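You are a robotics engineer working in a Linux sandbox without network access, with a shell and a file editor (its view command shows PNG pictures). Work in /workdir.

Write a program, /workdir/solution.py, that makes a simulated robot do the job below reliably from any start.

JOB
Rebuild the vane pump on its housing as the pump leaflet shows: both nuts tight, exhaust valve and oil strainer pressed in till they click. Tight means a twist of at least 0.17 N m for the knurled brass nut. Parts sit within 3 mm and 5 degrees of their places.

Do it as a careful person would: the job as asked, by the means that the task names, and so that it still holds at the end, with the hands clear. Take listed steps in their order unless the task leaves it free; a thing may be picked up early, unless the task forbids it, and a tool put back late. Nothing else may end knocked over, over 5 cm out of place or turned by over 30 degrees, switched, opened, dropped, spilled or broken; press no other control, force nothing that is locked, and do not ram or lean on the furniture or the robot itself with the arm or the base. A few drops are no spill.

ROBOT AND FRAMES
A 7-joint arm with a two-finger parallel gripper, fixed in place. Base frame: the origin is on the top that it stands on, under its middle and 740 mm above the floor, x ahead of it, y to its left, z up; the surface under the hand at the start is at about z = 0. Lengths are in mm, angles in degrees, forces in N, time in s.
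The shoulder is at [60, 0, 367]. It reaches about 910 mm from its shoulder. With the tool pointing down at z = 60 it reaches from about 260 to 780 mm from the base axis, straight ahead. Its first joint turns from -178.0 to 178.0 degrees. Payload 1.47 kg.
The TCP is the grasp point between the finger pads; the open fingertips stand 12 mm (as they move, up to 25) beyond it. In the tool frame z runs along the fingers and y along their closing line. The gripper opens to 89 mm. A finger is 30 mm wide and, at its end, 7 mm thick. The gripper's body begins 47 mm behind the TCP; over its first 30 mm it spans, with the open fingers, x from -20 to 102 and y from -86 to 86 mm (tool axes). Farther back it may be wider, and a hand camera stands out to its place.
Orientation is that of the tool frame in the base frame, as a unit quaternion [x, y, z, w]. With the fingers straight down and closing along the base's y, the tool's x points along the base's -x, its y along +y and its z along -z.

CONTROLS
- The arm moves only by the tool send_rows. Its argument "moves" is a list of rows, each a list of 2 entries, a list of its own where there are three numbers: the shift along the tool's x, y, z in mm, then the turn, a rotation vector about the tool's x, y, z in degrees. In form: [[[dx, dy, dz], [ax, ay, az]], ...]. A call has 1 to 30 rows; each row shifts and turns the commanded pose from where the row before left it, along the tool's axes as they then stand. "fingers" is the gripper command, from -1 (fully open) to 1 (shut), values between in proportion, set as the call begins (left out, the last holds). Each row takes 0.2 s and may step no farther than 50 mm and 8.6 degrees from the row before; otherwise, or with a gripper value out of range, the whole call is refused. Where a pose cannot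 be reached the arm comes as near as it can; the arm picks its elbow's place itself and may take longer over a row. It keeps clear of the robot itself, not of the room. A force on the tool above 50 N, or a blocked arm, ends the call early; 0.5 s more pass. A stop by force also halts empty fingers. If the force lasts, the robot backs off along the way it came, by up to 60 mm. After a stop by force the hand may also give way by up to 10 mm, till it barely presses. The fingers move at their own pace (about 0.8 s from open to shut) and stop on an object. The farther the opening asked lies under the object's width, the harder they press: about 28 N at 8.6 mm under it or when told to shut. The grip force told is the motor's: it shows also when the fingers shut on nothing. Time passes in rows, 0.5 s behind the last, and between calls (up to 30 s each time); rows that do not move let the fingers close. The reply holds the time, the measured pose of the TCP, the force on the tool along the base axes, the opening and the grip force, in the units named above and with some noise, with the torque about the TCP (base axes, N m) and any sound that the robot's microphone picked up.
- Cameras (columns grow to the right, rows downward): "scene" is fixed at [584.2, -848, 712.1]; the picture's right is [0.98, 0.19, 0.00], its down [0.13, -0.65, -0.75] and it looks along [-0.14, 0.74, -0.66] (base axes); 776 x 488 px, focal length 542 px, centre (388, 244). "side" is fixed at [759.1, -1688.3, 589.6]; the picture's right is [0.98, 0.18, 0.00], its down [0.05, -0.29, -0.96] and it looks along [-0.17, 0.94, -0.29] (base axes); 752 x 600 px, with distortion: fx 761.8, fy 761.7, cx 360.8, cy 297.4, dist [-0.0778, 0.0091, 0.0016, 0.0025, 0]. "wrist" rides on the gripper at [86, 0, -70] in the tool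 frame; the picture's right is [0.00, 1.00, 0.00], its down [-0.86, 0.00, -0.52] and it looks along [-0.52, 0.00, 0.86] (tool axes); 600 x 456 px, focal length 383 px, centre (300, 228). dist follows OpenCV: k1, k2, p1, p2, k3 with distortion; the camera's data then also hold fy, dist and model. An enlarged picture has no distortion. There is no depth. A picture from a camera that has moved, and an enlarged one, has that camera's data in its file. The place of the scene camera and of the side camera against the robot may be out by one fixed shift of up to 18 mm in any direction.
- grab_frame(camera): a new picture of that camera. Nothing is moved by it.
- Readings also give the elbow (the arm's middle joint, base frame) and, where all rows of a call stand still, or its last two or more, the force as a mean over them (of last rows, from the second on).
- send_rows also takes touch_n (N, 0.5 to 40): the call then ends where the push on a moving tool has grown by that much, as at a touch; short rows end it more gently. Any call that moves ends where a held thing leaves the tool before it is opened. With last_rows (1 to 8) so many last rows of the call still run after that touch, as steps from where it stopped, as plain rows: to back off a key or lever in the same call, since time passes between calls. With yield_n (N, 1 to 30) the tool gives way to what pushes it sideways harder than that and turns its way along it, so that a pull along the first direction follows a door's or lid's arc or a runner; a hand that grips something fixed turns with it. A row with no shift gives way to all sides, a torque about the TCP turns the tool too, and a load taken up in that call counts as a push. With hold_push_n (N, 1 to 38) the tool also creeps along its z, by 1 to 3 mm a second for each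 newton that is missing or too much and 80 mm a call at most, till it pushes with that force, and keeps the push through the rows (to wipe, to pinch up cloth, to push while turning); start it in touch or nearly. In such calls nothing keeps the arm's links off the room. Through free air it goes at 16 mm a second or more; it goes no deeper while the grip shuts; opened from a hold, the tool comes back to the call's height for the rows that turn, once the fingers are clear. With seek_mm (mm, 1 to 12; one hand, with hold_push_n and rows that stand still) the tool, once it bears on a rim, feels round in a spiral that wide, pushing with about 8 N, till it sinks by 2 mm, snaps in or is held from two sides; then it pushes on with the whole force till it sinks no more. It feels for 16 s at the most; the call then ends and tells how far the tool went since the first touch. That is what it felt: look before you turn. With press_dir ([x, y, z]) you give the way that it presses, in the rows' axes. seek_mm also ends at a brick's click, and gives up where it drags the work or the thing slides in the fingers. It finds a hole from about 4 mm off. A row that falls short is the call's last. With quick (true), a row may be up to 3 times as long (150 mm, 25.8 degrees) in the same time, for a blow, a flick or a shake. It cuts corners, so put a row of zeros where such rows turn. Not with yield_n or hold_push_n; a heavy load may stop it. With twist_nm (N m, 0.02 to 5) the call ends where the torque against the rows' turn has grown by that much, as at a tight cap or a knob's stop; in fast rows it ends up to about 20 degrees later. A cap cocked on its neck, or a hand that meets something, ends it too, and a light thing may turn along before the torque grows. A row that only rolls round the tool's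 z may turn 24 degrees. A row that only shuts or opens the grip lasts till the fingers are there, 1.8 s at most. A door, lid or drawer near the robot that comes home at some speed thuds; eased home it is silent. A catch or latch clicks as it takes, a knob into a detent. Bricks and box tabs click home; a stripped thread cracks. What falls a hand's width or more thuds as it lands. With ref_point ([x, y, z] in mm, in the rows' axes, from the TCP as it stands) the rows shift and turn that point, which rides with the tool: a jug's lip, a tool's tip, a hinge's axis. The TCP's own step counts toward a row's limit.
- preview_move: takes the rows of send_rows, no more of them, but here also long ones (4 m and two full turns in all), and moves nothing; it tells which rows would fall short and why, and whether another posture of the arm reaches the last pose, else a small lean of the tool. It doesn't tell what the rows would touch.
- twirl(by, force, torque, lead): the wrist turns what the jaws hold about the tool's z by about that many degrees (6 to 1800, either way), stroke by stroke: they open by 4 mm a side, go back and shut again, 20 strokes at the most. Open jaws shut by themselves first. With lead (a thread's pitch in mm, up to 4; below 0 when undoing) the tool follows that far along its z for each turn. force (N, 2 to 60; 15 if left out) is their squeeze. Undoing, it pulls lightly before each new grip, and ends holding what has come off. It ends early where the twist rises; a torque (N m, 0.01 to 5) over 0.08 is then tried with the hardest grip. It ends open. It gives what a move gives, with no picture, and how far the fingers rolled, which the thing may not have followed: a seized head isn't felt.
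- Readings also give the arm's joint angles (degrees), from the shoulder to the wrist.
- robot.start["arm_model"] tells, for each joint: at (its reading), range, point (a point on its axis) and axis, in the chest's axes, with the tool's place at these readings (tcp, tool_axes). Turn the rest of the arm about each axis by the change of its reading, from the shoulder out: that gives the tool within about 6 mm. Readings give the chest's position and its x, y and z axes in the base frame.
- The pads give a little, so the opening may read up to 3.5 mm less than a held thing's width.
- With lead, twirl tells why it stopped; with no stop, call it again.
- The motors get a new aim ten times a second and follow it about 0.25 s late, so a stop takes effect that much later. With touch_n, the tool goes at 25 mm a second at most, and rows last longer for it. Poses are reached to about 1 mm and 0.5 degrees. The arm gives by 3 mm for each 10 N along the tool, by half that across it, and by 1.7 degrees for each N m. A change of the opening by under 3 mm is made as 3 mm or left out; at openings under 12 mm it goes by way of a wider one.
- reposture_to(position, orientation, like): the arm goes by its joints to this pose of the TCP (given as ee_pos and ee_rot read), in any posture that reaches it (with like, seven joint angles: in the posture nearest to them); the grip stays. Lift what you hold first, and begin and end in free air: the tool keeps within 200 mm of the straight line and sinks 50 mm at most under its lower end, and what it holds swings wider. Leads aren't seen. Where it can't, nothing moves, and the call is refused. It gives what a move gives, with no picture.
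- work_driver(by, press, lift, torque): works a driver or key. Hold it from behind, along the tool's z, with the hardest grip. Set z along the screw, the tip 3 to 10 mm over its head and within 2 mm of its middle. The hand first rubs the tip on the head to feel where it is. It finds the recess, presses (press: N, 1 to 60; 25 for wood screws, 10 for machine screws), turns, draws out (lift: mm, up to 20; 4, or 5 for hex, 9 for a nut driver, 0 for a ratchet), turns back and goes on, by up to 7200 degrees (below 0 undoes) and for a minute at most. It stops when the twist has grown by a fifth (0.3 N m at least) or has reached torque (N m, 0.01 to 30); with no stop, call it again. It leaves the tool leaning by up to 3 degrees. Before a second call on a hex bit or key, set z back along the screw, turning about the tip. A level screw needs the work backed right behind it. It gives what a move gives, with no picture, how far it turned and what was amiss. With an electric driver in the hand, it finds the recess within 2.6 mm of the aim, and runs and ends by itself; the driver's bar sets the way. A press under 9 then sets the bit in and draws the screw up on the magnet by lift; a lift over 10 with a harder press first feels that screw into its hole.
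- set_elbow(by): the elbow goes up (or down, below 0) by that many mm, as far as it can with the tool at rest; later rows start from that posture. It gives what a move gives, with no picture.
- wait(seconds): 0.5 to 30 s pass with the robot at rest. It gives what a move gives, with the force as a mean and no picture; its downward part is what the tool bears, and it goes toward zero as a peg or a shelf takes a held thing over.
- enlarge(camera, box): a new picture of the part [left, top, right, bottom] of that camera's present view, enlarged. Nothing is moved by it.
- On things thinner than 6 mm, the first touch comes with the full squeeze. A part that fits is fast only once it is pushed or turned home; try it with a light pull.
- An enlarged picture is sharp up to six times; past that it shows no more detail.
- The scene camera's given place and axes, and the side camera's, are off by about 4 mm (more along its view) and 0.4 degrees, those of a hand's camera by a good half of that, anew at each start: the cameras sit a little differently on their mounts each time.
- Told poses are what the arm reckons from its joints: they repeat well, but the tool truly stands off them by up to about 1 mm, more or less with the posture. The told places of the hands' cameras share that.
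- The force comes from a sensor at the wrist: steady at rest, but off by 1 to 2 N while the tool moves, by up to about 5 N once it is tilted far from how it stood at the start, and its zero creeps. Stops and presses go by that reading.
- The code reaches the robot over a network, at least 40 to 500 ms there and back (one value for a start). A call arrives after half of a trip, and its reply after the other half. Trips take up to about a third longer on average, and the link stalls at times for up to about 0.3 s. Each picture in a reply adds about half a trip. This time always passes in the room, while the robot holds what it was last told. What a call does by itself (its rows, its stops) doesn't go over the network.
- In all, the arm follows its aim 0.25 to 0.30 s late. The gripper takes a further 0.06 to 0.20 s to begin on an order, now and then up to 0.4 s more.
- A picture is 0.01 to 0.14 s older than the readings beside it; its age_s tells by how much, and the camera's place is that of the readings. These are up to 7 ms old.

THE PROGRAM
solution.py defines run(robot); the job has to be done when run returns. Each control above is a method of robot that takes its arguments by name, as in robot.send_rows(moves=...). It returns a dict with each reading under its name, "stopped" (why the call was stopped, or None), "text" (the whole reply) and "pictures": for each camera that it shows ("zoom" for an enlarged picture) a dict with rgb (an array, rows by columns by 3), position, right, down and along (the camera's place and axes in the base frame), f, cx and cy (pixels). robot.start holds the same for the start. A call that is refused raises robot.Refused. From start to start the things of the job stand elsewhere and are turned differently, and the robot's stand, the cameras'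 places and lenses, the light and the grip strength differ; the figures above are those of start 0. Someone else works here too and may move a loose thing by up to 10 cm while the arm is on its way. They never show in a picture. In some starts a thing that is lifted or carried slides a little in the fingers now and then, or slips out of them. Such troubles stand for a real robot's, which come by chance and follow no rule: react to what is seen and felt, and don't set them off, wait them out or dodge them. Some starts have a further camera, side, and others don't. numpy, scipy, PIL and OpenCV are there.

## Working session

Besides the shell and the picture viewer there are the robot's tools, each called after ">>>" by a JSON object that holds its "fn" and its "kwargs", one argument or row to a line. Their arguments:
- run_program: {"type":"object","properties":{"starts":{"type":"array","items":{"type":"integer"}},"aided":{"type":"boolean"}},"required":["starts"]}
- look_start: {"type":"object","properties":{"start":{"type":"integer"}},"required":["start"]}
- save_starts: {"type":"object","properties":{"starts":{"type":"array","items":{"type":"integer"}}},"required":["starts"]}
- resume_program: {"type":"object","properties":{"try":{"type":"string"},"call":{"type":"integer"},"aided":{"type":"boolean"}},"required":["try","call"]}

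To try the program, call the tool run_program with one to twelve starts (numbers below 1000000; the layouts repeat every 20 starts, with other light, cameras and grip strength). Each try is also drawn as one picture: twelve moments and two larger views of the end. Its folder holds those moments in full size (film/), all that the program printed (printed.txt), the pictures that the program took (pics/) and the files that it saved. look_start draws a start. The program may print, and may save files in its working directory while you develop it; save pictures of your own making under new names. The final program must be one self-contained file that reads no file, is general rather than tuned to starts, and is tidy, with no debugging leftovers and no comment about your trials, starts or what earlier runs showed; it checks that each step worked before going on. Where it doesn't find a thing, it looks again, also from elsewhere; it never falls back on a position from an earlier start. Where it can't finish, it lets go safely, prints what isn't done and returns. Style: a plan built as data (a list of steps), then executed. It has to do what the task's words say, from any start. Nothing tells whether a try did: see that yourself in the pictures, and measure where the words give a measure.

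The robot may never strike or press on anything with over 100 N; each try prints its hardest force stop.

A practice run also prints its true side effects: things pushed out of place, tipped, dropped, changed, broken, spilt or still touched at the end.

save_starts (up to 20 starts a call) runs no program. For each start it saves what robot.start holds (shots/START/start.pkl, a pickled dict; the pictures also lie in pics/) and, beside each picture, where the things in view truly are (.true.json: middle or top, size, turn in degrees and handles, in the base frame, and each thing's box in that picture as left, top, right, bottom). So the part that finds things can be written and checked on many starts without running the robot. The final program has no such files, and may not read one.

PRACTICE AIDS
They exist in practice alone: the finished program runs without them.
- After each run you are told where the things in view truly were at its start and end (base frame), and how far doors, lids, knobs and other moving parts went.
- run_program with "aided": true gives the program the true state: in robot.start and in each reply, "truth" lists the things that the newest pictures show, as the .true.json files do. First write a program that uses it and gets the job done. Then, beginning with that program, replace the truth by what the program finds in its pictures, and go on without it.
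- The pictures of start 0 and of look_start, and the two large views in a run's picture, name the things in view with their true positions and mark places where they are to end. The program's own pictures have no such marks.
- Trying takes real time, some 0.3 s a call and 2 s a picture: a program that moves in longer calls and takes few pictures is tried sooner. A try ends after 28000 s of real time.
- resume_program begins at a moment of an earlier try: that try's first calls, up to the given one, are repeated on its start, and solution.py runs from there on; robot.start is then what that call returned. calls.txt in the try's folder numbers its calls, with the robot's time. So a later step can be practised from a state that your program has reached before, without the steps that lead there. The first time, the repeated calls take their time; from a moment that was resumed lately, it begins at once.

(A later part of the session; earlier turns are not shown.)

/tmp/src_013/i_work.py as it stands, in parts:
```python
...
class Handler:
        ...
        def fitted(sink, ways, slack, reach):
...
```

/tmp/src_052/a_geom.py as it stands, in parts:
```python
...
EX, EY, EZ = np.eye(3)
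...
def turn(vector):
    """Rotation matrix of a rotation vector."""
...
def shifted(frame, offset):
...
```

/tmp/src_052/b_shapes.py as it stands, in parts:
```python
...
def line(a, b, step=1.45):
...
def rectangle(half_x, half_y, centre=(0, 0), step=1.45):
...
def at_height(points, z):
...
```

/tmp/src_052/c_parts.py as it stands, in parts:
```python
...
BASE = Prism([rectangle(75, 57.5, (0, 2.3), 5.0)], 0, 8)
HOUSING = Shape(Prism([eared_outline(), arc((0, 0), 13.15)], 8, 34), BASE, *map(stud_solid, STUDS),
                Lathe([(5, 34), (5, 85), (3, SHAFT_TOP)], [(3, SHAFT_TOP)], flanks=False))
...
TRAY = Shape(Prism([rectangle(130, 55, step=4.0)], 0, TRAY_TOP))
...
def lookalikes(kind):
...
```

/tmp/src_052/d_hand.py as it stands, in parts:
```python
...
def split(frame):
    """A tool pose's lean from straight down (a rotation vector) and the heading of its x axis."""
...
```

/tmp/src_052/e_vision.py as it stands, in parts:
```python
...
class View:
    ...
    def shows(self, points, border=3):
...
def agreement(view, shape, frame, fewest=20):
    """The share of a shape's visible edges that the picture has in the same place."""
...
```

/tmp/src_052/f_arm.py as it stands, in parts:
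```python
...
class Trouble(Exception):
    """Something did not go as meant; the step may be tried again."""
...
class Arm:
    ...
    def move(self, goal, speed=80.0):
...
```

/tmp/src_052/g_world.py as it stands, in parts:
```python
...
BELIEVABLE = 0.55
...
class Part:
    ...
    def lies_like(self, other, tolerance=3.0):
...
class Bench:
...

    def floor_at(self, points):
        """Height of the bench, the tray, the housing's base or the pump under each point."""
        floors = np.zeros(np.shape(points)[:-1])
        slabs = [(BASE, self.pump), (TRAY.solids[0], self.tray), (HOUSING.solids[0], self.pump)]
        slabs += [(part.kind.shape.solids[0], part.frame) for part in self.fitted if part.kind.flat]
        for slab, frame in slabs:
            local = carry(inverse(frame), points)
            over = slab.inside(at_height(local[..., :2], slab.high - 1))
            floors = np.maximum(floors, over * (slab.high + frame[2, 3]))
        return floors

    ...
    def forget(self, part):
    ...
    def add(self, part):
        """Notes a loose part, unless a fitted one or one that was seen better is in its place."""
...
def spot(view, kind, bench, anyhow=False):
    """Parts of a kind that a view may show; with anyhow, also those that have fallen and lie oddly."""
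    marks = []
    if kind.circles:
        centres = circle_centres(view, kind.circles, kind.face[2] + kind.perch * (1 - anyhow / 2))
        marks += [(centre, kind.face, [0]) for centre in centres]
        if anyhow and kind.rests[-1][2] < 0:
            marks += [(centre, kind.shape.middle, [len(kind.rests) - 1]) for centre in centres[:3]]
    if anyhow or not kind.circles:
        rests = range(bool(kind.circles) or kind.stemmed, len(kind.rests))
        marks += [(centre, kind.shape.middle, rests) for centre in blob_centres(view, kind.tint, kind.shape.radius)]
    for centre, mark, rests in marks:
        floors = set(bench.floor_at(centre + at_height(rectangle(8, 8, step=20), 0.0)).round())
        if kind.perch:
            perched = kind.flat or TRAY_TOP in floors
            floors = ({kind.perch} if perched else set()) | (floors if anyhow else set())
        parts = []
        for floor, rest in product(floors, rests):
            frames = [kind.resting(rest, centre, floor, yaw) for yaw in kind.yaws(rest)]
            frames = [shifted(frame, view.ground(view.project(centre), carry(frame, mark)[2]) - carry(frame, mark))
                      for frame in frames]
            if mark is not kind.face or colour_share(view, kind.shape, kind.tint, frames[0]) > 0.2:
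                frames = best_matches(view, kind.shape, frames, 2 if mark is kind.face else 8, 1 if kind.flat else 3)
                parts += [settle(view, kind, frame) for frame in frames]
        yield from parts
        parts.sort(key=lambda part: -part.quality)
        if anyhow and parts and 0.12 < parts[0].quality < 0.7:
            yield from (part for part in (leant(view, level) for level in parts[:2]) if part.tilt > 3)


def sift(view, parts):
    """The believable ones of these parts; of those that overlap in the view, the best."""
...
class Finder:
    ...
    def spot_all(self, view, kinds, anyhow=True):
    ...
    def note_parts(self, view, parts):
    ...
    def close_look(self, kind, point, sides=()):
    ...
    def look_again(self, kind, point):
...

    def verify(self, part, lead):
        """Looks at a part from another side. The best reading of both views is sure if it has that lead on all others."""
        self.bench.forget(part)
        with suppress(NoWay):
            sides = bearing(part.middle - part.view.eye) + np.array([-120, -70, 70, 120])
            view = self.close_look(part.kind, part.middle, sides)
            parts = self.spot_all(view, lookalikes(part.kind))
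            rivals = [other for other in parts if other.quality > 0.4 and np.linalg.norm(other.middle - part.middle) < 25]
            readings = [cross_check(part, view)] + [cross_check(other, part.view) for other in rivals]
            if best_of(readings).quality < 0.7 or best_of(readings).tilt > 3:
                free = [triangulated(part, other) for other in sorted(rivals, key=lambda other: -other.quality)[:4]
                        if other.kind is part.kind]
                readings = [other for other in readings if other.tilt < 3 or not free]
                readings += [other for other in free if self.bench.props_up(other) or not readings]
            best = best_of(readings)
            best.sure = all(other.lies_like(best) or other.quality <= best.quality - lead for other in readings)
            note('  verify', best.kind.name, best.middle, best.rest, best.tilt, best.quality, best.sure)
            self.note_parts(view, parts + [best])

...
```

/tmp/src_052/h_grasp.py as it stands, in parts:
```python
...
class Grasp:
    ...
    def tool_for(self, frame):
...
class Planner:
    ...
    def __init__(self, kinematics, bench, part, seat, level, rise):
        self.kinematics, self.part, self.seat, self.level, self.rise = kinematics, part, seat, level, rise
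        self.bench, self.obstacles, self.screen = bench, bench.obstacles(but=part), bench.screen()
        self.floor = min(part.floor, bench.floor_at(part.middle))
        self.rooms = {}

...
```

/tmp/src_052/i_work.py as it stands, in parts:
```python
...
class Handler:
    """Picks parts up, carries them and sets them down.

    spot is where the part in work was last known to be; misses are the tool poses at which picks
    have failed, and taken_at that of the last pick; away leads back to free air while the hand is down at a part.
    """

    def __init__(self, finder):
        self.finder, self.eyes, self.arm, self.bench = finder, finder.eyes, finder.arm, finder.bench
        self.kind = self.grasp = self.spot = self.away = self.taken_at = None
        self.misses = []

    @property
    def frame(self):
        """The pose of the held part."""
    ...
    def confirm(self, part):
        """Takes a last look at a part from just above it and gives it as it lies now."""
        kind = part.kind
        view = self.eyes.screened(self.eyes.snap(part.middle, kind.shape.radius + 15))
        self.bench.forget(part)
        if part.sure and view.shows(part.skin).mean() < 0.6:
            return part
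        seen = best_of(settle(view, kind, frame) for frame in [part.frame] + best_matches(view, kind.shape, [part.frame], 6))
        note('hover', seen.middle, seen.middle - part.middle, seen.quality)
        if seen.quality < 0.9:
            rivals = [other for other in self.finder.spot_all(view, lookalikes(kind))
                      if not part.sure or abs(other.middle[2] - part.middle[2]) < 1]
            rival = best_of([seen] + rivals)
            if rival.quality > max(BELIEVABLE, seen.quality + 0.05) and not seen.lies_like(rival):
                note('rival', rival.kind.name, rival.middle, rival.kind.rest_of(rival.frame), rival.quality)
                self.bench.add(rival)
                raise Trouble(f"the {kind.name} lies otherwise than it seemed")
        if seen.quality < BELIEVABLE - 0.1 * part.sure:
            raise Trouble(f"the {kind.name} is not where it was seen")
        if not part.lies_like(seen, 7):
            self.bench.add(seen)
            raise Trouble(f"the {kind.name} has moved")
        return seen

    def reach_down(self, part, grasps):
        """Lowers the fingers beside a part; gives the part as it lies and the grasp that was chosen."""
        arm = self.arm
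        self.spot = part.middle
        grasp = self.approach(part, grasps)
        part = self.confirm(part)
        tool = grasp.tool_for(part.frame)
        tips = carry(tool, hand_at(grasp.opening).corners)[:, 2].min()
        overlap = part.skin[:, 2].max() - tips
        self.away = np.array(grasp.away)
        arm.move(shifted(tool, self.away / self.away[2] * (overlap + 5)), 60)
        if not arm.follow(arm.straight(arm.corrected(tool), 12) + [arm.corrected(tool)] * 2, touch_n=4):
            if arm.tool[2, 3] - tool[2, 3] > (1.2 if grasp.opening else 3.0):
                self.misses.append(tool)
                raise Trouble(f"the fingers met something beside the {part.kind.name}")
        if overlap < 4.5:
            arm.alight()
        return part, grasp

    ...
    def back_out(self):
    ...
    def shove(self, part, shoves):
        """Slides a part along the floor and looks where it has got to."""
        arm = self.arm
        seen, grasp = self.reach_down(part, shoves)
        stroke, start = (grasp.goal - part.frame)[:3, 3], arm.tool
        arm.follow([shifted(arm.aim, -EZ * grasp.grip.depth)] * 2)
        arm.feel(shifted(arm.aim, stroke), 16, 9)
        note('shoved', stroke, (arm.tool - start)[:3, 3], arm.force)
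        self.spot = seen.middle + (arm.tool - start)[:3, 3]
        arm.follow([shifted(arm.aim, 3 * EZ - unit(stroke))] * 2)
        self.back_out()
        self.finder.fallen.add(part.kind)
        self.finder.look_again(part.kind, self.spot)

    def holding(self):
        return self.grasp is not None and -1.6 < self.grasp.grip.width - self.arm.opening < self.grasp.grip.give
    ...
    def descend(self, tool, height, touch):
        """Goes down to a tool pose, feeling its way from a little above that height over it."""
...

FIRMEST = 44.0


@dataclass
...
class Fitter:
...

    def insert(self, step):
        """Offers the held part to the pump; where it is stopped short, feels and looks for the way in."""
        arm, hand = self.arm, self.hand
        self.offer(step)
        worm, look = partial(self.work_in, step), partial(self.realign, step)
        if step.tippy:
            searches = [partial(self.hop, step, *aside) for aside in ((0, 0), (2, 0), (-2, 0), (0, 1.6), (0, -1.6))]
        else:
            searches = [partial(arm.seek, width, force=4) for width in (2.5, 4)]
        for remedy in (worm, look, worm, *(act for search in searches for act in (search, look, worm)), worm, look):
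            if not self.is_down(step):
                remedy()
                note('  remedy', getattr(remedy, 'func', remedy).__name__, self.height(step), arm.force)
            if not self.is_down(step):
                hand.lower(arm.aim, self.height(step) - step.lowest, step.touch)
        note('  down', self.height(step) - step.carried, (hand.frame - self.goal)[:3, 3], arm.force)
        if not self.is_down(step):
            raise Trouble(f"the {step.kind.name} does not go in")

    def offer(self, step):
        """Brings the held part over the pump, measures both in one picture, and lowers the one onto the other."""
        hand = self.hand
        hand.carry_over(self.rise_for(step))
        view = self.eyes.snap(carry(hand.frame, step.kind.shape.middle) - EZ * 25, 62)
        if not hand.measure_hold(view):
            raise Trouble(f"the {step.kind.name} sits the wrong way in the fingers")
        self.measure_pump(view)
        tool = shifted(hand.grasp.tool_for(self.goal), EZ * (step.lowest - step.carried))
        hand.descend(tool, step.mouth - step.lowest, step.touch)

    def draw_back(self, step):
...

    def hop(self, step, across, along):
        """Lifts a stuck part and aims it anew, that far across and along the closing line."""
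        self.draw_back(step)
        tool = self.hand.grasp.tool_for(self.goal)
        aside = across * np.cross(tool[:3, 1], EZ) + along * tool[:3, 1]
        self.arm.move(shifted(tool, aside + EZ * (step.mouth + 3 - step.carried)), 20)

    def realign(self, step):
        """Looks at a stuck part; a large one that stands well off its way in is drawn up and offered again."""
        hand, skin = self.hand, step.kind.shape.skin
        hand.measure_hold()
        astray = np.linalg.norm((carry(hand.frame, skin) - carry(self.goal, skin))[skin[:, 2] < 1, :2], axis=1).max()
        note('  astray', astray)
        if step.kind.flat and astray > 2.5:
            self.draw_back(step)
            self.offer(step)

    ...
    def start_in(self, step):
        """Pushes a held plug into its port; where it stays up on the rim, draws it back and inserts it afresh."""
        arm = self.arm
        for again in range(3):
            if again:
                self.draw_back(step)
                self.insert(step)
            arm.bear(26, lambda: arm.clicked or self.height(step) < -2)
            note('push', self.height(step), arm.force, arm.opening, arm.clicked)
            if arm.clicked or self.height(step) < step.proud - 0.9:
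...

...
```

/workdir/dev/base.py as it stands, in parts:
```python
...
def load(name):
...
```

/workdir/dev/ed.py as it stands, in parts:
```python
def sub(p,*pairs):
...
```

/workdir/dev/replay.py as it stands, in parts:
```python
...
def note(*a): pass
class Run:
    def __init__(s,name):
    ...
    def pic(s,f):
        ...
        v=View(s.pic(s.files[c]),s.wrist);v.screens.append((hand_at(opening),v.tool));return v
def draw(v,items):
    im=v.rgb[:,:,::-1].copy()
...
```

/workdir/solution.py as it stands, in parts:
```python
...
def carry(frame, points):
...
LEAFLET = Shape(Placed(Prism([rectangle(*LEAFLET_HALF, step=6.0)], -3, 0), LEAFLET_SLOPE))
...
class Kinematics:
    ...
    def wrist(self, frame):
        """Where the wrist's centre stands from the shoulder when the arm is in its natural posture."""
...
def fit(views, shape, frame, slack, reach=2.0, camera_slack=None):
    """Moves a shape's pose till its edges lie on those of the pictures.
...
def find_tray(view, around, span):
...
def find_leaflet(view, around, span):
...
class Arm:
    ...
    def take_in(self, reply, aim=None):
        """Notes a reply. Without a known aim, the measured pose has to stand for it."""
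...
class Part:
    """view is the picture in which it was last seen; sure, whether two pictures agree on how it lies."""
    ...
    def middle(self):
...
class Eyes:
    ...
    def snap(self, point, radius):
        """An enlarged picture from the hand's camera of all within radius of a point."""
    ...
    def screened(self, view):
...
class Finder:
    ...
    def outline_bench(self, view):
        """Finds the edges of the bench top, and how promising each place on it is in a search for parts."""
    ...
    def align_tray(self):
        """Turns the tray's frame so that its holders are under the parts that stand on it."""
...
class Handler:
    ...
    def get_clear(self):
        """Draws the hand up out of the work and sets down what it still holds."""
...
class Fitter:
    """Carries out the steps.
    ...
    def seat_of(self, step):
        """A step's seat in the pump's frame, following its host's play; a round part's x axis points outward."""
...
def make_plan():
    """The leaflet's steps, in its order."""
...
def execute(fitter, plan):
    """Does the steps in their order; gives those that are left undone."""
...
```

```bash
cd /workdir && ls dev/ && cat dev/resume.sh && cat dev/build.py && cat dev/hooks.py && cat dev/valvetest2.py
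```

```text
align.py
base.py
build.py
cpic.py
ed.py
ends.py
fitdims.py
hooks.py
i_work_pecks.py
lib.py
lint.py
measure.py
mont.py
pic.py
rc.sh
rect.py
replay.py
resume.sh
show.sh
slides.py
sum.py
t_case.py
t_hold.py
t_look.py
t_mc.py
t_noway.py
t_plan.py
t_scan.py
t_scene.py
t_sight.py
t_spot.py
t_spot0.py
t_why.py
tpic.py
valvetest.py
valvetest2.py
vstat.py
washtest.py
washtest2.py
#!/bin/bash
# dev/resume.sh RUN CALL : builds a solution.py that goes on from the state saved at that call
cat > /tmp/resume.py <<E
_S['resume']=1
def _run(robot):
    d='/workdir/runs/$1/';st=_pickle.load(open(d+'states.pkl','rb'))[$2];now=robot.start
    robot.start=_pickle.load(open(d+'start.pkl','rb'));_pickle.dump(robot.start,open('start.pkl','wb'));_S['n']=$2
    plan=make_plan();f=Fitter(robot,[s.kind for s in plan]);K={s.kind.name:s.kind for s in plan};b=f.bench
    f.arm.bias=st['bias'];f.arm.pictures=4;f.arm.take_in(robot.wait(seconds=.5))
    f.eyes.wrist.error,f.eyes.scene.error=st['error'],st['serror'];b.pump,b.tray,b.leaflet=st['pump'],st['tray'],st['leaflet'];f.finder.promise=np.float64(st['promise'])
    b.fence=Fence(np.eye(3),np.eye(4));vars(b.fence).update(st['fence']);b.posts=st['posts']
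    import glob,json
    fs=dict(zip([m['call'] for m in _pickle.load(open(d+'views.pkl','rb'))],sorted(glob.glob(d+'pics/*_zoom.png'),key=lambda f:int(f.split('/')[-1].split('_')[0]))))
    def vw(c):
        p=json.load(open(fs[c][:-4]+'.json'));p['rgb']=cv2.imread(fs[c])[:,:,::-1].copy();return View(p,f.eyes.wrist)
    b.loose=[Part(K[n],x,q,vw(c),su) for n,x,q,c,su in st['loose']];b.fitted=[Part(K[n],x,q) for n,x,q in st['fitted']]
    f.finder.take_stock=lambda:None
    execute(f,plan[len(b.fitted):${3:-99}])
E
python3 /workdir/dev/build.py /tmp/resume.py
import glob,sys,re
s=''.join(open(f).read() for f in sorted(glob.glob('/workdir/src/[a-z]_*.py')))
if 'final' in sys.argv: s=''.join(l for l in s.splitlines(True) if not re.match(r'\s*note\(',l))
else:
    s+=open('/workdir/dev/hooks.py').read()
    for f in sys.argv[1:]: s+=open(f).read()
open('/workdir/solution.py','w').write(s.rstrip()+'\n');compile(s,'solution.py','exec');print(len(s.splitlines()),'lines')

# ======== DEV HOOKS
import time as _time, pickle as _pickle, traceback as _tb
np.set_printoptions(precision=2,suppress=True,linewidth=220)
_log=open('log.txt','w');_calls=open('rcalls.txt','w');_S=dict(n=0,t0=_time.time(),t=0,views=[])
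def note(*a):
    if a and isinstance(a[-1],Fitter):
        f=a[-1];b=f.bench;a=a[:-1]
        _S.setdefault('states',{})[_S['n']]=dict(aim=f.arm.aim,error=f.eyes.wrist.error.copy(),serror=f.eyes.scene.error.copy(),wb=f.eyes.wrist.bench,sb=f.eyes.scene.bench,pump=b.pump,tray=b.tray,leaflet=b.leaflet,fence=vars(b.fence),posts=b.posts,bias=f.arm.bias,promise=np.float16(f.finder.promise),
            loose=[(p.kind.name,p.frame,p.quality,getattr(p.view,'call',None),p.sure) for p in b.loose],fitted=[(p.kind.name,p.frame,p.quality) for p in b.fitted])
        _pickle.dump(_S['states'],open('states.pkl','wb'))
    print(f"[{_S['n']} {_S['t']:.0f}s]",*[round(float(x),2) if isinstance(x,(float,np.floating)) else x for x in a],file=_log,flush=True)
class _Spy:
    def __init__(s,r): s._r=r;s.start=r.start;s.Refused=r.Refused
    def __getattr__(s,name):
        def call(**k):
            _S['n']+=1
            kk={a:b for a,b in k.items() if a!='moves'}
            if 'moves' in k: kk['rows']=len(k['moves']);kk['sum']=np.sum(k['moves'],0).round(1).ravel().tolist()
            try: r=getattr(s._r,name)(**k)
            except s._r.Refused as e:
                print(_S['n'],name,kk,'REFUSED',e,file=_calls,flush=True);note('REFUSED',name,e);raise
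            _S['t']=r.get('time_s',_S['t'])
            if r.get('truth'): _S['truth']=r['truth']
            skip=('stops so far','hardest press','taken','time_s','ee_','wrist_force','moment','opening','grasp_force','joint','elbow','chest','mean force')
            extra=[l for l in r['text'].split('\n') if not l.startswith(skip) and 'cx and cy' not in l]
            extra=' | '.join(extra).replace("the force on the tool changed by as much as was asked; the commanded pose now lies on the row's line, as far along as the tool got",'TOUCH')
            print(_S['n'],name,kk,*[r[x] for x in('ee_pos','wrist_force','moment','opening','grasp_force','joint angles') if x in r],extra,file=_calls,flush=True)
            if extra and not extra.endswith('TOUCH') and not (name=='preview_move' and 'would fall' not in extra): note('  >',name,extra[:260])
            return r
        return call
_snap=Eyes.snap
def _snap2(self,point,radius):
    v=_snap(self,point,radius);v.call=_S['n'];_S['views'].append(dict(call=_S['n'],tool=self.arm.tool,opening=self.arm.opening,point=point,radius=radius,error=self.wrist.error.copy(),bench=self.wrist.bench,told=v.told,f=v.focal,c=v.centre,
        pump=self.bench.pump,tray=self.bench.tray,leaflet=self.bench.leaflet,loose=[(p.kind.name,p.frame) for p in self.bench.loose],fitted=[(p.kind.name,p.frame) for p in self.bench.fitted]))
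    _pickle.dump(_S['views'],open('views.pkl','wb'));return v
Eyes.snap=_snap2
_run=run
def run(robot):
    if 'arm_model' in robot.start and not _S.get('resume'): _pickle.dump(robot.start,open('start.pkl','wb'))
    try: _run(_Spy(robot))
    except BaseException as e: note(_tb.format_exc());print("CRASH",repr(e)[:150])
    finally: note('real',round(_time.time()-_S['t0']),'cpu',round(_time.process_time()),'pics',len(_S['views']))
_mp=Fitter.measure_pump;BIAS=[np.zeros(2)]
def _mp2(self,view):
    _mp(self,view)
    y=unit(self.arm.aim[:3,1]*(1,1,0));x=np.cross(y,EZ)
    self.pump=shifted(self.pump,x*BIAS[0][0]+y*BIAS[0][1])
Fitter.measure_pump=_mp2
def _run(robot):
    full=make_plan();plan=[s for s in full if s.kind in (TALL_RING,PLATE,SHORT_RING,COVER,STRAINER,VALVE)]
    f=Fitter(robot,[s.kind for s in full])
    if execute(f,plan[:-2]): return
    h=f.hand;step=plan[-1];f.finder.fallen.add(VALVE)
    for b in TRIALS:
        try:
            h.get_clear();f.pump=f.bench.pump
            part=f.finder.find(VALVE,h.spot)
            for _ in range(3):
                if part.rest==1 and np.linalg.norm((part.frame-f.pump)[:2,3])>70: break
                h.restage(f.planner_for(part,step));part=f.finder.find(VALVE,h.spot)
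            gs=f.planner_for(part,step).fitting_grasps()
            if not gs: note('NOGRASP',b);h.restage(f.planner_for(part,step));continue
            h.pick(part,gs);lying=h.taken_at@h.grasp.hold
            note('TRIAL','%+.1f,%+.1f'%b,np.degrees(np.arctan2(-h.grasp.hold[0,2],-h.grasp.hold[2,2])),carry(h.grasp.hold,h.grasp.grip.point))
            BIAS[0]=np.array(b)
            try: f.insert(step)
            finally: BIAS[0]=np.zeros(2);note('END',f.height(step) if h.grasp else 0)
            f.draw_back(step);h.rise(25);h.grasp.goal=lying;h.set_down()
        except (Trouble,robot.Refused) as t: note('TROUBLE',t)
    with suppress(Trouble): h.get_clear()
TRIALS=((-2,0),(2,0),(0,-1.3),(-2.8,0),(2.8,0),(-1.4,-1))
```

```bash
cd /workdir && cat src/f_arm.py | sed -n 1,256p; cat /tmp/t209.py
```

```text
# ---------------------------------------------------------------- moving the arm

class Trouble(Exception):
    """Something did not go as meant; the step may be tried again."""


class NoWay(Trouble):
    """There is no clear way to a pose; nothing has moved."""


COMPLIANCE = np.array([0.2, 0.2, 0.35])


class Arm:
    """Sends the arm to poses.

    aim is the commanded pose, from which each row counts. bias is what has to be added to the
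    tool's readings for them to agree with the told places of the hand's camera. tare is the
    force that was read when the hand was last in free air.
    """

    def __init__(self, robot):
        self.robot, self.reading = robot, robot.start
        self.kinematics = Kinematics(robot.start)
        self.bias, self.pictures = np.zeros(6), 0
        self.aim, self.doubt = self.tool, 1.0
        self.clicked, self.tare = False, np.zeros(3)

    @property
    def tool(self):
        return nudged(pose(self.reading["ee_pos"], Rotation.from_quat(self.reading["ee_rot"]).as_matrix()), self.bias)

    @property
    def joints(self):
        return np.array(self.reading["joint angles"], float)

    @property
    def opening(self):
        return float(self.reading["opening"])

    @property
    def force(self):
        return self.reading["wrist_force"] - self.tare

    def agree_with(self, tool):
        """Learns the bias from the tool's pose as a picture tells it."""
        self.pictures += 1
        change = change_between(self.tool, tool) / min(self.pictures, 4)
        self.bias, self.aim = self.bias + change, nudged(self.aim, change)

    def take_in(self, reply, aim=None):
        """Notes a reply. Without a known aim, the measured pose has to stand for it."""
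        self.reading = reply
        for sound in re.findall("snap|click|pop", "".join(re.findall("heard:.*", reply["text"]))):
            self.clicked = sound != "pop"
        if aim is None:
            self.aim, self.doubt = self.tool, 1 + self.force @ self.force / 4
        else:
            self.aim = aim
        return reply

    def rows(self, frames):
        steps = [inverse(a) @ b for a, b in zip([self.aim, *frames], frames)]
        return [[step[:3, 3].round(4).tolist(), turn_vector(step).round(4).tolist()] for step in steps]

    def follow(self, frames, **options):
        """Goes through these poses, one row each; tells whether it got to the end.

        A touch leaves the commanded pose on the rows' line, unless the arm was already bent by a load.
        """
        for first in range(0, len(frames), 30):
            batch, bent = frames[first:first + 30], np.linalg.norm(self.force) > 3
            reply = self.robot.send_rows(moves=self.rows(batch), **options)
            arrived = not reply["stopped"] and "out of reach" not in reply["text"]
            way = unit((batch[-1] - batch[0])[:3, 3])
            on_line = "row's line" in reply["text"] and way.any() and not bent
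            self.take_in(reply, batch[-1] if on_line or arrived and "hold_push_n" not in options else None)
            if on_line:
                self.aim = shifted(self.aim, way * (way @ (self.tool - self.aim)[:3, 3]))
            if not arrived:
                return False
        return True

    def straight(self, goal, speed, start=None):
        """Poses on the straight way to a goal, for a speed in mm/s."""
        start = self.aim if start is None else start
        change = change_between(start, goal)
        count = int(max(np.linalg.norm(change[:3]) / (0.2 * speed), np.linalg.norm(change[3:]) / 8)) + 1
        return [nudged(start, change * (i + 1) / count) for i in range(count)]

    def glide(self, frames):
        """A move through free air, ending at rest."""
        if not self.follow(frames + [frames[-1]] * 2):
            raise Trouble(f"the arm stopped short ({self.reading['stopped'] or 'out of reach'})")
        if np.linalg.norm(self.force) < 8:
            self.tare = self.tare + self.force
        trust = self.doubt / (1 + self.doubt)
        self.aim, self.doubt = nudged(self.aim, trust * change_between(self.aim, self.tool)), trust + 0.02

    def move(self, goal, speed=80.0):
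        self.glide(self.straight(goal, speed))

    def corrected(self, goal):
        """What to aim at for a goal straight below, given how the tool now stands off its aim."""
        return shifted(goal, 0.4 * (self.aim - self.tool)[:3, 3])

    def feel(self, goal, speed, touch):
        """Moves toward a goal till the push grows by touch; tells whether it met something."""
        return not self.follow(self.straight(goal, speed), touch_n=touch)

    def bear(self, force, till=lambda: False):
        """Pushes straight down in small steps up to a force, easing any pull to the side."""
        start = self.tool
        for _ in range(14):
            if self.force[2] > force - 2.5 or till():
                return
            aside = (0.5 * (start - self.tool)[:3, 3] + 0.12 * self.force) * (1, 1, 0)
            arrived = self.follow([shifted(self.aim, aside - EZ * min(2.5, 0.22 * (force - self.force[2])))] * 4)
            note('    bear', (self.tool - start)[:3, 3], (self.aim - start)[:3, 3], self.force, self.opening)
            if not arrived:
                return

    def alight(self):
        """Sinks the last millimetres, till the fingertips rest lightly on the floor."""
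        for _ in range(7):
            if self.force[2] < 0.8:
                self.follow([shifted(self.aim, -EZ * 0.6)] * 2)
                note('    alight', self.tool[2, 3], self.force)

    def worm(self, force, twist=np.eye(4)):
        """Pushes down in small steps, each with a twist, and gives way to the side, as a chamfer leads, till the tool sinks."""
        start = self.tool
        for _ in range(8):
            step = (0.22 * self.force * (1, 1, 0)).clip(-0.7, 0.7) - EZ * np.clip(0.25 * (force - self.force[2]), -1, 1)
            arrived = self.follow([shifted(twist @ self.aim, step)] * 2)
            note('    worm', (self.tool - start)[:3, 3], (self.aim - start)[:3, 3], self.force)
            if not arrived or (start - self.tool)[2, 3] > 1.5 and self.force[2] < force - 2.5:
                return

    def seek(self, width, force):
        """Feels round in a spiral, pushing down, and follows the held part as far as it sinks."""
        self.follow([self.aim] * 3, hold_push_n=force, press_dir=(-self.aim[2, :3]).tolist(), seek_mm=width)

    def ease(self):
        """Takes the strain out of the arm where it still bears on something."""
        for _ in range(5):
            if np.linalg.norm(self.force) > 5:
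                give = self.aim[:3, :3] @ (self.force @ self.aim[:3, :3] * COMPLIANCE)
                self.follow([shifted(self.aim, give)] * 3)

    def open_to(self, width):
        rows = 3 + int(abs(width - self.opening) / 18) + 3 * (min(width, self.opening) < 12)
        self.follow([self.aim] * rows, fingers=float(np.clip(1 - 2 * width / FULL_OPENING, -1, 1)))

    def coordinates(self, frame, roll):
        """Azimuth, distance and height round the shoulder, lean, and the heading that suits this wrist roll."""
        lean, heading = split(frame)
        azimuth = self.kinematics.azimuth(frame)
        distance = np.linalg.norm((frame[:3, 3] - self.kinematics.shoulder)[:2])
        return np.array([azimuth, distance, frame[2, 3], *(turn(-EZ * azimuth) @ lean),
                         azimuth - roll + wrap(heading - azimuth + roll)])

    def frame_at(self, coordinates):
        azimuth, distance, height, *lean, heading = coordinates
        position = (*(self.kinematics.shoulder[:2] + polar(distance, azimuth)), height)
        return tool_pose(position, heading, turn(EZ * azimuth) @ lean)

    def routes(self, goal, roll):
        """Ways to a goal that swing round the shoulder, from the lowest to the highest; then those that first step aside."""
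        ends = self.coordinates(self.aim, self.joints[6]), self.coordinates(goal, roll)
        lowest = max(ends[0][2], ends[1][2])
        heights = [lowest] + [z for z in (130, 190, 260, 340, 420) if z > lowest + 20]
        yield self.swept(ends) or [goal]
        for aside, height, drawn_in in product((0, 25, -25), heights, (False, True)):
            vias = [ends[0] + (aside, 0, 0, 0, 0, 0, aside), ends[1].copy()]
            for via in vias:
                via[2] = height
                if drawn_in:
                    via[1], via[3:6] = np.clip(via[1], 300, 520), via[3:6] / 3
            if drawn_in or not aside:
                yield self.swept([ends[0], *vias, ends[1]]) or [goal]

    def swept(self, stops):
        """Poses, one for each row, on the way through these coordinates."""
        frames = []
        for a, b in zip(stops, stops[1:]):
            change = abs(b - a)
            length = np.linalg.norm([np.radians(change[0]) * max(a[1], b[1]), *change[1:3]])
            lean = np.radians(max(np.linalg.norm(a[3:6]), np.linalg.norm(b[3:6])))
            angle = change[6] + np.linalg.norm(change[3:6]) + lean * change[0]
            count = int(np.ceil(max(length / 30, angle / 8.3) - 1e-6))
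            frames += [self.frame_at(a + (b - a) * (i + 1) / count) for i in range(count)]
        return frames

    def room(self, frame, obstacles, load):
        """The least distance of the hand and its load from the bench and all on it."""
        hand = hand_at(self.opening)
        gaps = [obstacles.hand_room(hand, frame), carry(frame, hand.corners)[:, 2].min()]
        if load:
            shape, hold = load
            gaps += [obstacles.part_room(shape, frame @ hold), carry(frame @ hold, shape.skin)[:, 2].min()]
        return min(gaps)

    def is_clear(self, frames, obstacles, load, margin):
        """Whether the arm has room, and hand and load keep a margin; they may come closer where the way begins and ends."""
        ends = [(end[:3, 3], self.room(end, obstacles, load) - 1) for end in (self.aim, frames[-1])]
        for frame in frames:
            needed = min(margin, *(gap + 0.15 * max(0, np.linalg.norm(frame[:3, 3] - end) - 50) for end, gap in ends))
            if self.room(frame, obstacles, load) < needed:
                return False
        joints = self.joints
        least = min(0.0, obstacles.link_room(self.kinematics.link_points(joints)) - 1)
        for frame in frames:
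            joints = self.kinematics.solve(frame, joints)
            if not self.kinematics.allows(joints, -2) or obstacles.link_room(self.kinematics.link_points(joints)) < least:
                return False
        return True

    def can_follow(self, frames):
        sparse = frames[::-1][::(len(frames) - 1) // 30 + 1][::-1]
        return "would fall short" not in self.robot.preview_move(moves=self.rows(sparse))["text"]

    def travel(self, goal, obstacles, load=None, onward=()):
        """Goes to a goal by a clear way, provided the poses onward can be reached from there.

        load is the (shape, pose in the tool frame) of a held part.
        """
        joints = self.kinematics.natural(goal)
        if joints is not None and obstacles.link_room(self.kinematics.link_points(joints)) > -5:
            obstacles = obstacles.admitting(self.kinematics.link_points(self.joints), carry(self.aim, hand_at(self.opening).corners))
            tail = [frame for a, b in zip([goal, *onward], onward) for frame in self.straight(b, 150, a)]
            clear = (frames for margin in ((16, 6) if load else (16,)) for frames in self.routes(goal, joints[6])
                     if self.is_clear(frames, obstacles, load, margin))
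            for frames in islice(clear, 3):
                if self.can_follow(frames + tail):
                    self.glide(frames)
                    return self.straighten(joints, obstacles, load)
        note('noway', goal[:3, 3], split(goal), joints, self.joints)
        raise NoWay("there is no clear way for the arm")

    def straighten(self, joints, obstacles, load):
        """Takes up these joint angles where the elbow has wandered far from them and there is room."""
        goal = self.aim
        frames = [self.kinematics.forward(between)[0] for between in np.linspace(self.joints, joints, 9)]
        needed = min(15, self.room(goal, obstacles, load) - 3)
        if abs(joints - self.joints).max() > 25 and all(self.room(frame, obstacles, load) > max(needed, 8) for frame in frames):
            note('straighten', self.joints, max(np.linalg.norm(f[:3, 3] - goal[:3, 3]) for f in frames))
            told = nudged(goal, -self.bias)
            try:
                self.take_in(self.robot.reposture_to(position=told[:3, 3].tolist(), like=joints.tolist(),
                                                     orientation=Rotation.from_matrix(told[:3, :3]).as_quat().tolist()))
            except self.robot.Refused:
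                return
            note('   ->', self.joints, self.tool[:3, 3] - goal[:3, 3])


exec(open('/workdir/dev/replay.py').read())
from types import SimpleNamespace as NS
R=Run('052_start209');ims=[]
v0=R.view(462,11.6);rot=v0.tool[:3,:3].T;print('lean',split(v0.tool))
g=VALVE.grips[0]
def crop(v,f,half=22):
    px=v.project(carry(f,VALVE.shape.middle));h=int(half*v.scale(f[:3,3]));im=cv2.resize(cv2.getRectSubPix(v.rgb[:,:,::-1].copy(),(2*h,2*h),tuple(map(float,px))),(320,320))
    im=np.uint8(255*(im/255.)**.7)
    for p in v.outline(VALVE.shape,f)[1]: cv2.circle(im,tuple(np.rint((p-px)*160/h+160).astype(int).tolist()),1,(255,255,0),-1)
    return im
for c in (462,474,487,505):
    v=R.view(c,11.6);h=Handler.__new__(Handler);h.kind=VALVE;best=[]
    for tilt in range(-21,22,7):
        res=[]
        for x in (0,-4,4,-8,8):
          for d in (6,3):
            h.grasp=Grasp(g,pose((x,0,tip_length(12)-d),rot)@pose(-g.point),None)
            res.append(h.fit_hold(v,(2,.15,2,.05,.5,.5),[3,1.5],0,tilt))
        q,hold=max(res,key=lambda m:m[0]);best.append((q,tilt,hold))
    print(c,' '.join('%d:%.2f(%.1f,%.1f)'%(t,q,*carry(hold,g.point)[[0,2]]) for q,t,hold in best))
    ims.append(crop(v,v.tool@max(best,key=lambda m:m[0])[2]))
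cv2.imwrite('/workdir/v/m.png',np.hstack(ims))
```

```bash
cd /workdir && ls runs/052_start209 | head; sed -n 455,512p runs/052_start209/calls.txt | cut -c1-200; cat runs/052_start209/printed.txt | head -20
```

```text
calls.txt
film
film.png
pics
printed.txt
solution.py
455 1231.2 s send_rows
456 1234.6 s send_rows
457 1237.1 s send_rows
458 1239.5 s send_rows
459 1239.8 s preview_move
460 1244.8 s send_rows
461 1246.4 s reposture_to
462 1246.6 s enlarge
463 1248.7 s send_rows
464 1251.9 s send_rows
465 1253.5 s send_rows
466 1255.0 s send_rows
467 1256.6 s send_rows
468 1258.1 s send_rows
469 1259.5 s send_rows
470 1261.0 s send_rows
471 1261.3 s preview_move
472 1262.8 s send_rows
473 1264.5 s reposture_to
474 1264.8 s enlarge
475 1266.8 s send_rows
476 1270.1 s send_rows
477 1271.7 s send_rows
478 1273.2 s send_rows
479 1274.8 s send_rows
480 1276.4 s send_rows
481 1277.9 s send_rows
482 1279.4 s send_rows
483 1280.8 s send_rows
484 1282.4 s send_rows
485 1282.6 s preview_move
486 1284.2 s send_rows
487 1284.4 s enlarge
488 1286.4 s send_rows
489 1289.7 s send_rows
490 1290.8 s send_rows
491 1292.0 s send_rows
492 1293.1 s send_rows
493 1294.3 s send_rows
494 1295.5 s send_rows
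495 1296.6 s send_rows
496 1297.8 s send_rows
497 1298.9 s send_rows
498 1300.5 s send_rows
499 1302.1 s send_rows
500 1303.5 s send_rows
501 1306.2 s send_rows
502 1306.4 s grab_frame
503 1306.8 s preview_move
504 1309.7 s send_rows
505 1309.9 s enlarge
506 1311.8 s send_rows
507 1316.4 s send_rows
508 1318.8 s send_rows
509 1320.5 s send_rows
510 1320.8 s preview_move
511 1322.8 s send_rows
512 1323.0 s enlarge
Trying again: the exhaust valve does not enter its port.
Giving up: no exhaust valve is to be seen.
Not done: exhaust valve.
```

```bash
cd /workdir && ls -t /tmp/*.py | head -30; grep -l "robot.start=" /tmp/*.py dev/*.py; for r in 207 210; do echo == $r; cat runs/052_start$r/printed.txt | uniq -c; done
```

```text
/tmp/t209.py
/tmp/solution_052.py
/tmp/t_str.py
/tmp/t_held.py
/tmp/e53.py
/tmp/t196c.py
/tmp/t196b.py
/tmp/e52.py
/tmp/t196.py
/tmp/t_s.py
/tmp/t202b.py
/tmp/t202.py
/tmp/solution_050.py
/tmp/e51.py
/tmp/e_vision_a.py
/tmp/t_b3.py
/tmp/e50.py
/tmp/t_b2.py
/tmp/t_b.py
/tmp/t_slots.py
/tmp/t180.py
/tmp/solution_049.py
/tmp/solution_045.py
/tmp/t_aim.py
/tmp/solution_041.py
/tmp/resume.py
/tmp/e.py
/tmp/t3.py
/tmp/t2.py
/tmp/v1.py
/tmp/resume.py
/tmp/x.py
== 207
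      1 Trying again: the arm stopped short (stopped in row 8: the held thing left the tool; the commanded pose is now the measured one).
     12 Trying again: the knurled nut is not where it was seen.
      1 Giving up: the knurled nut could not be fitted.
      1 Not done: knurled nut, oil strainer, exhaust valve.
== 210
      1 Trying again: the green vane has left the fingers.
      5 Trying again: the fingers met something beside the green vane.
      1 Trying again: the green vane is not where it was seen.
      6 Trying again: the fingers met something beside the green vane.
      1 Giving up: the green vane could not be fitted.
      1 Not done: green vane, end cover, washer, washer, knurled nut, knurled nut, oil strainer, exhaust valve.
```

```bash
cd /workdir && cat > /tmp/e54.py <<'E'
exec(open('/workdir/dev/ed.py').read())
sub('g_world.py',
 ('''    def floor_at(self, points):
        """Height of the bench, the tray, the housing's base or the pump under each point."""
        floors = np.zeros(np.shape(points)[:-1])
        slabs = [(BASE, self.pump), (TRAY.solids[0], self.tray), (HOUSING.solids[0], self.pump)]
        slabs += [(part.kind.shape.solids[0], part.frame) for part in self.fitted if part.kind.flat]
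''','''    def floor_at(self, points, under=None):
        """Height of the bench, the tray, the housing's base or the pump under each point.

        under is a kind that may have fallen there; for a small one, the large loose parts count as floors too.
        """
        floors = np.zeros(np.shape(points)[:-1])
        level = [part for part in self.loose if part.frame[2, 2] > 0.99] if under and not under.flat else []
        slabs = [(BASE, self.pump), (TRAY.solids[0], self.tray), (HOUSING.solids[0], self.pump)]
        slabs += [(part.kind.shape.solids[0], part.frame) for part in self.fitted + level if part.kind.flat]
'''),
 ("        rests = range(bool(kind.circles) or kind.stemmed, len(kind.rests))\n","        rests = range(bool(kind.circles), len(kind.rests))\n"),
 ("        floors = set(bench.floor_at(centre + at_height(rectangle(8, 8, step=20), 0.0)).round())\n",
  "        around = centre + at_height(rectangle(8, 8, step=20), 0.0)\n"
  "        floors = set(np.append(bench.floor_at(around), bench.floor_at(around, anyhow and kind)).round())\n"),
 ('''    def verify(self, part, lead):''','''    def look_round(self, part):
        """Looks anew at the loose parts next to one that has been touched, which may have moved with it."""
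        for other in list(self.bench.loose):
            if np.linalg.norm(other.middle - part.middle) < other.kind.shape.radius + part.kind.shape.radius + 20:
                view = self.close_look(other.kind, other.middle)
                parts = sift(view, self.spot_all(view, lookalikes(other.kind)))
                if any(seen.kind is other.kind for seen in parts):
                    self.bench.forget(other)
                    self.note_parts(view, parts)

    def verify(self, part, lead):'''))
sub('h_grasp.py',("self.floor = min(part.floor, bench.floor_at(part.middle))","self.floor = min(part.floor, bench.floor_at(part.middle, part.kind))"))
sub('i_work.py',
 ('''    have failed, and taken_at that of the last pick; away leads back to free air while the hand is down at a part.
''','''    have failed, and taken_at that of the last pick; away leads back to free air while the hand is down at a part.
    doubted is a part that the last look before a pick did not bear out.
'''),
 ("self.away = self.taken_at = None","self.away = self.taken_at = self.doubted = None"),
 ('''        """Takes a last look at a part from just above it and gives it as it lies now."""
        kind = part.kind
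''','''        """Takes a last look at a part from just above it and gives it as it lies now.

        That look is overruled where it shows too little, or has doubted what two other pictures have since borne out.
        """
        kind, doubted, self.doubted = part.kind, self.doubted, None
'''),
 ('''        if part.sure and view.shows(part.skin).mean() < 0.6:
            return part
''','''        if part.sure and (view.shows(part.skin).mean() < 0.6 or doubted and part.lies_like(doubted)):
            return part
        self.doubted = part
'''),
 ('''        if seen.quality < BELIEVABLE - 0.1 * part.sure:
''','''        outlined = part.sure and part.lies_like(seen) and agreement(view, kind.shape, seen.frame) > 0.7
        if seen.quality < BELIEVABLE - 0.1 * part.sure and not outlined:
'''),
 ('''            raise Trouble(f"the {kind.name} has moved")
''','''            raise Trouble(f"the {kind.name} has moved")
        self.doubted = None
'''),
 ('''                self.misses.append(tool)
                raise Trouble(f"the fingers met''','''                self.misses.append(tool)
                self.back_out()
                self.finder.look_round(part)
                raise Trouble(f"the fingers met'''),
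 ('''        self.finder.fallen.add(part.kind)
        self.finder.look_again(part.kind, self.spot)
''','''        self.finder.fallen.add(part.kind)
        self.finder.look_round(part)
        self.finder.look_again(part.kind, self.spot)
'''),
 ("FIRMEST = 44.0\n","FIRMEST = 44.0\nASIDES = (0, 0), (2, 0), (-2, 0), (0, 1.6), (0, -1.6)\n"),
 ('''    def insert(self, step):''','''    def aimed(self, aside):
        """The tool pose that puts the held part at its goal, but for a shift across and along the closing line."""
        tool = self.hand.grasp.tool_for(self.goal)
        return shifted(tool, aside[0] * np.cross(tool[:3, 1], EZ) + aside[1] * tool[:3, 1])

    def insert(self, step, aside=(0, 0)):'''),
 ('''        arm, hand = self.arm, self.hand
        self.offer(step)
''','''        arm, hand = self.arm, self.hand
        self.offer(step, aside)
'''),
 ("[partial(self.hop, step, *aside) for aside in ((0, 0), (2, 0), (-2, 0), (0, 1.6), (0, -1.6))]","[partial(self.hop, step, other) for other in ASIDES]"),
 ("    def offer(self, step):","    def offer(self, step, aside=(0, 0)):"),
 ('''        tool = shifted(hand.grasp.tool_for(self.goal), EZ * (step.lowest - step.carried))
        hand.descend(tool, step.mouth - step.lowest, step.touch)
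''','''        hand.descend(shifted(self.aimed(aside), EZ * (step.lowest - step.carried)), step.mouth - step.lowest, step.touch)
'''),
 (('''    def hop(self, step, across, along):''','''    def realign('''),'''    def hop(self, step, aside):
        """Lifts a stuck part and aims it anew."""
        self.draw_back(step)
        self.arm.move(shifted(self.aimed(aside), EZ * (step.mouth + 3 - step.carried)), 20)

'''),
 ('''draws it back and inserts it afresh."""
        arm = self.arm
        for again in range(3):
            if again:
                self.draw_back(step)
                self.insert(step)
''','''inserts it afresh, a little to each side in turn."""
        arm = self.arm
        for aside in (None, *ASIDES):
            if aside:
                self.draw_back(step)
                self.insert(step, aside)
'''))
E
python3 /tmp/e54.py && python3 dev/build.py final && python3 dev/lint.py
python3 - <<'E'
for r,a,b in (('207',440,472),('210',262,292),('209',425,460)):
    print(r,' '.join(l.split()[0]+':'+l.split()[3][:4] for l in open(f'/workdir/runs/052_start{r}/calls.txt').readlines()[a-1:b]))
E
```

```text
2593 lines
unused top ['run']
undefined []
unused local edges 153 {'eye'}
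longest [(134, 1572), (134, 1834), (135, 1954), (137, 2151), (141, 2330)]
[]
207 440:enla 441:grab 442:prev 443:send 444:enla 445:send 446:prev 447:send 448:send 449:enla 450:prev 451:send 452:enla 453:grab 454:prev 455:send 456:enla 457:send 458:prev 459:send 460:repo 461:enla 462:prev 463:send 464:enla 465:prev 466:send 467:enla 468:grab 469:prev 470:send 471:enla 472:send
210 262:enla 263:prev 264:send 265:repo 266:enla 267:send 268:send 269:send 270:send 271:prev 272:send 273:enla 274:send 275:send 276:send 277:send 278:enla 279:prev 280:send 281:enla 282:prev 283:send 284:enla 285:grab 286:send 287:prev 288:send 289:enla 290:send 291:send 292:send
209 425:send 426:enla 427:grab 428:send 429:prev 430:send 431:repo 432:enla 433:send 434:send 435:send 436:send 437:prev 438:send 439:repo 440:enla 441:send 442:send 443:send 444:send 445:prev 446:send 447:enla 448:prev 449:send 450:enla 451:send 452:prev 453:send 454:enla 455:send 456:send 457:send 458:send 459:prev 460:send
```

>>> {"fn": "save_starts", "kwargs": {
  "starts": [207,209,210]
}}

```text
shots/207: start.pkl, pics/000_scene.true.json, pics/000_wrist.true.json, pics/000_side.true.json
shots/209: start.pkl, pics/000_scene.true.json, pics/000_wrist.true.json, pics/000_side.true.json
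shots/210: start.pkl, pics/000_scene.true.json, pics/000_wrist.true.json, pics/000_side.true.json
```

```bash
cd /workdir && cat > dev/resume_final.py <<'E'
_S['resume']=1
CASES={'052_start207':(464,'knurled nut',1),'052_start210':(281,'green vane',1),'052_start209':(447,'exhaust valve',0)}
def _run(robot):
    import glob,json
    def when(name,call): return [float(l.split()[1]) for l in open('/workdir/runs/%s/calls.txt'%name) if int(l.split()[0])==call][0]
    first=robot.wait(seconds=.5)
    name=min(CASES,key=lambda n:abs(when(n,CASES[n][0])-first['time_s']));call,kname,nth=CASES[name]
    src=open('/workdir/dev/replay.py').read();ns=dict(globals());exec(src[src.index('class Run'):src.index('def draw')],dict(globals(),glob=glob,json=json),ns)
    R=ns['Run'](name)
    robot.start=_pickle.load(open('/workdir/shots/%s/start.pkl'%name.split('start')[1],'rb'))
    plan=make_plan();f=Fitter(robot,[s.kind for s in plan]);b=f.bench;f.arm.take_in(first)
    f.eyes.wrist.error=R.wrist.error;b.pump=R.pump;sv=R.overview
    err=(carry(R.pump,(*BASE.loops[0].mean(0),0))-R.base[:3,3])*(1,1,0)
    b.tray=shifted(find_tray(sv,R.base[:3,3],400)[0],err);b.leaflet=shifted(find_leaflet(sv,R.base[:3,3],420)[0],err)
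    R.scene.error[:3]+=err@sv.told[:3,:3];f.eyes.scene.error=R.scene.error;f.finder.outline_bench(sv)
    b.tray=fit([R.view(R.calls[5])],TRAY,b.tray,(6,6,0,0,0,2),12)
    v=R.view(R.calls[6]);v.tone=cv2.morphologyEx(v.tone,cv2.MORPH_CLOSE,np.ones((7,7)));lf=fit([v],LEAFLET,b.leaflet,(6,6,0,0,0,2),12)
    if agreement(v,LEAFLET,lf)>.5: b.leaflet=lf
    k=[i for i,s in enumerate(plan) if s.kind.name==kname][nth]
    for c in R.calls[7:15]:
        v=f.eyes.screened(R.view(c));f.finder.note_parts(v,f.finder.spot_all(v,dict.fromkeys(s.kind for s in plan),False))
    f.finder.align_tray();later={s.kind for s in plan[k+1:]}|({plan[k].kind} if not nth else set())
    b.loose=[p for p in b.loose if p.kind in later]
    for s in plan[:k]: b.fitted.append(Part(s.kind,b.pump@f.seat_of(s)))
    f.finder.take_stock=lambda:None
    if nth:
        f.finder.fallen.add(plan[k].kind);v=f.eyes.screened(R.view(call));f.finder.note_parts(v,f.finder.spot_all(v,lookalikes(plan[k].kind)))
    note('case',name,k,[(p.kind.name,p.middle.round()) for p in b.loose])
    f.eyes.snap(b.pump[:3,3],100)
    execute(f,plan[k:k+1+(kname=='green vane')])
    f.hand.get_clear()
E
python3 dev/build.py dev/resume_final.py; python3 - <<'E'
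import os
for r,c in (('207',464),('210',281),('209',447)):
    print([l for l in open(f'/workdir/runs/052_start{r}/calls.txt') if l.startswith(f'{c} ')])
E
python3 dev/cpic.py 052_start210 "[(250,290)]"
```

```text
2703 lines
['464 998.2 s enlarge\n']
['281 514.2 s enlarge\n']
['447 1215.2 s enlarge\n']
10
```

View /workdir/v/m.png

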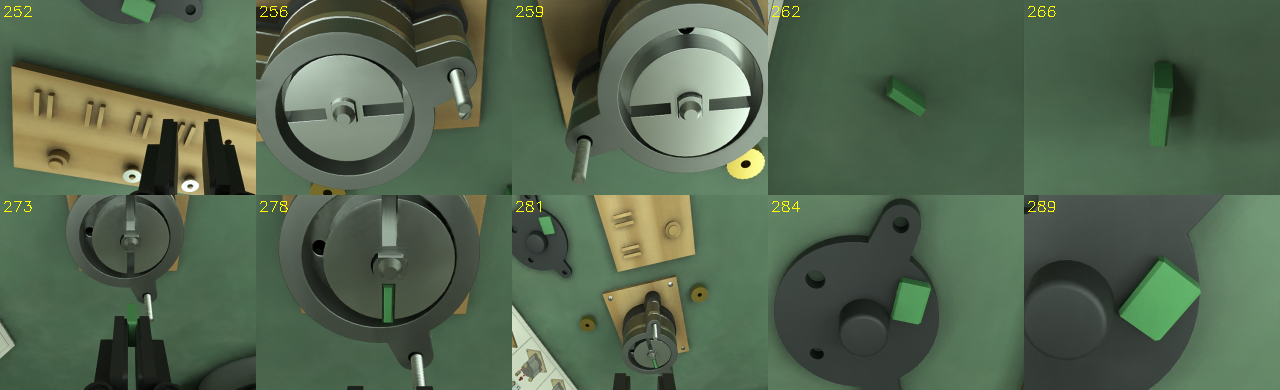

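>>> {"fn": "resume_program", "kwargs": {
  "try": "052_start210",
  "call": 281
}}

```text
start 210: the program ran to its end; ended at 696 s after 85 calls; force stops 0; side effects: none; picture: runs/055_start210/film.png
truly, at the start (base frame, mm): orange shaft seal middle [490.0, -222.0, 23.0], turned -46.0 degrees; tall slotted rotor middle [299.0, 16.0, 13.0], turned 12.0 degrees; tall stator ring middle [329.0, -252.0, 13.0], turned 9.0 degrees; tall brown vane middle [521.0, -171.0, 25.0], turned 44.0 degrees; tall brown vane middle [549.0, -200.0, 25.0], turned 44.0 degrees; short slotted rotor middle [287.0, 259.0, 8.0], turned 56.0 degrees; short stator ring middle [363.0, 126.0, 8.0], turned -40.0 degrees; short green vane middle [450.0, 81.0, 8.0], turned 34.0 degrees; short green vane middle [743.0, -342.0, 8.0], turned 135.0 degrees; flat middle plate middle [765.0, -259.0, 15.0], turned -29.0 degrees; black end cover middle [637.0, -116.0, 11.0], turned -44.0 degrees; small steel washer middle [538.0, -273.0, 21.0], turned -46.0 degrees; small steel washer middle [580.0, -316.0, 21.0], turned -46.0 degrees; knurled brass nut middle [525.0, -28.0, 8.0], turned 70.0 degrees; knurled brass nut middle [401.0, -166.0, 8.0], turned 51.0 degrees; red exhaust valve middle [470.0, -430.0, 8.0], turned -90.0 degrees
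truly, at the end (base frame, mm): orange shaft seal middle [432.0, -78.0, 31.0], turned -63.0 degrees; tall slotted rotor middle [432.0, -77.0, 47.0], turned -45.0 degrees; tall stator ring middle [435.0, -75.0, 47.0], turned -45.0 degrees; tall brown vane middle [417.0, -63.0, 47.0], turned -44.0 degrees; tall brown vane middle [446.0, -92.0, 47.0], turned 134.0 degrees; short slotted rotor middle [432.0, -77.0, 74.0], turned -45.0 degrees; short stator ring middle [435.0, -75.0, 74.0], turned -45.0 degrees; short green vane middle [418.0, -63.0, 74.0], turned 135.0 degrees; short green vane middle [446.0, -92.0, 74.0], turned 135.0 degrees; flat middle plate middle [434.0, -75.0, 63.0], turned -45.0 degrees; black end cover middle [434.0, -75.0, 93.0], turned -45.0 degrees; small steel washer middle [538.0, -273.0, 21.0], turned -46.0 degrees; small steel washer middle [580.0, -316.0, 21.0], turned -46.0 degrees; knurled brass nut middle [525.0, -28.0, 8.0], turned 70.0 degrees; knurled brass nut middle [401.0, -166.0, 8.0], turned 51.0 degrees; red exhaust valve middle [470.0, -430.0, 8.0], turned -90.0 degrees
```

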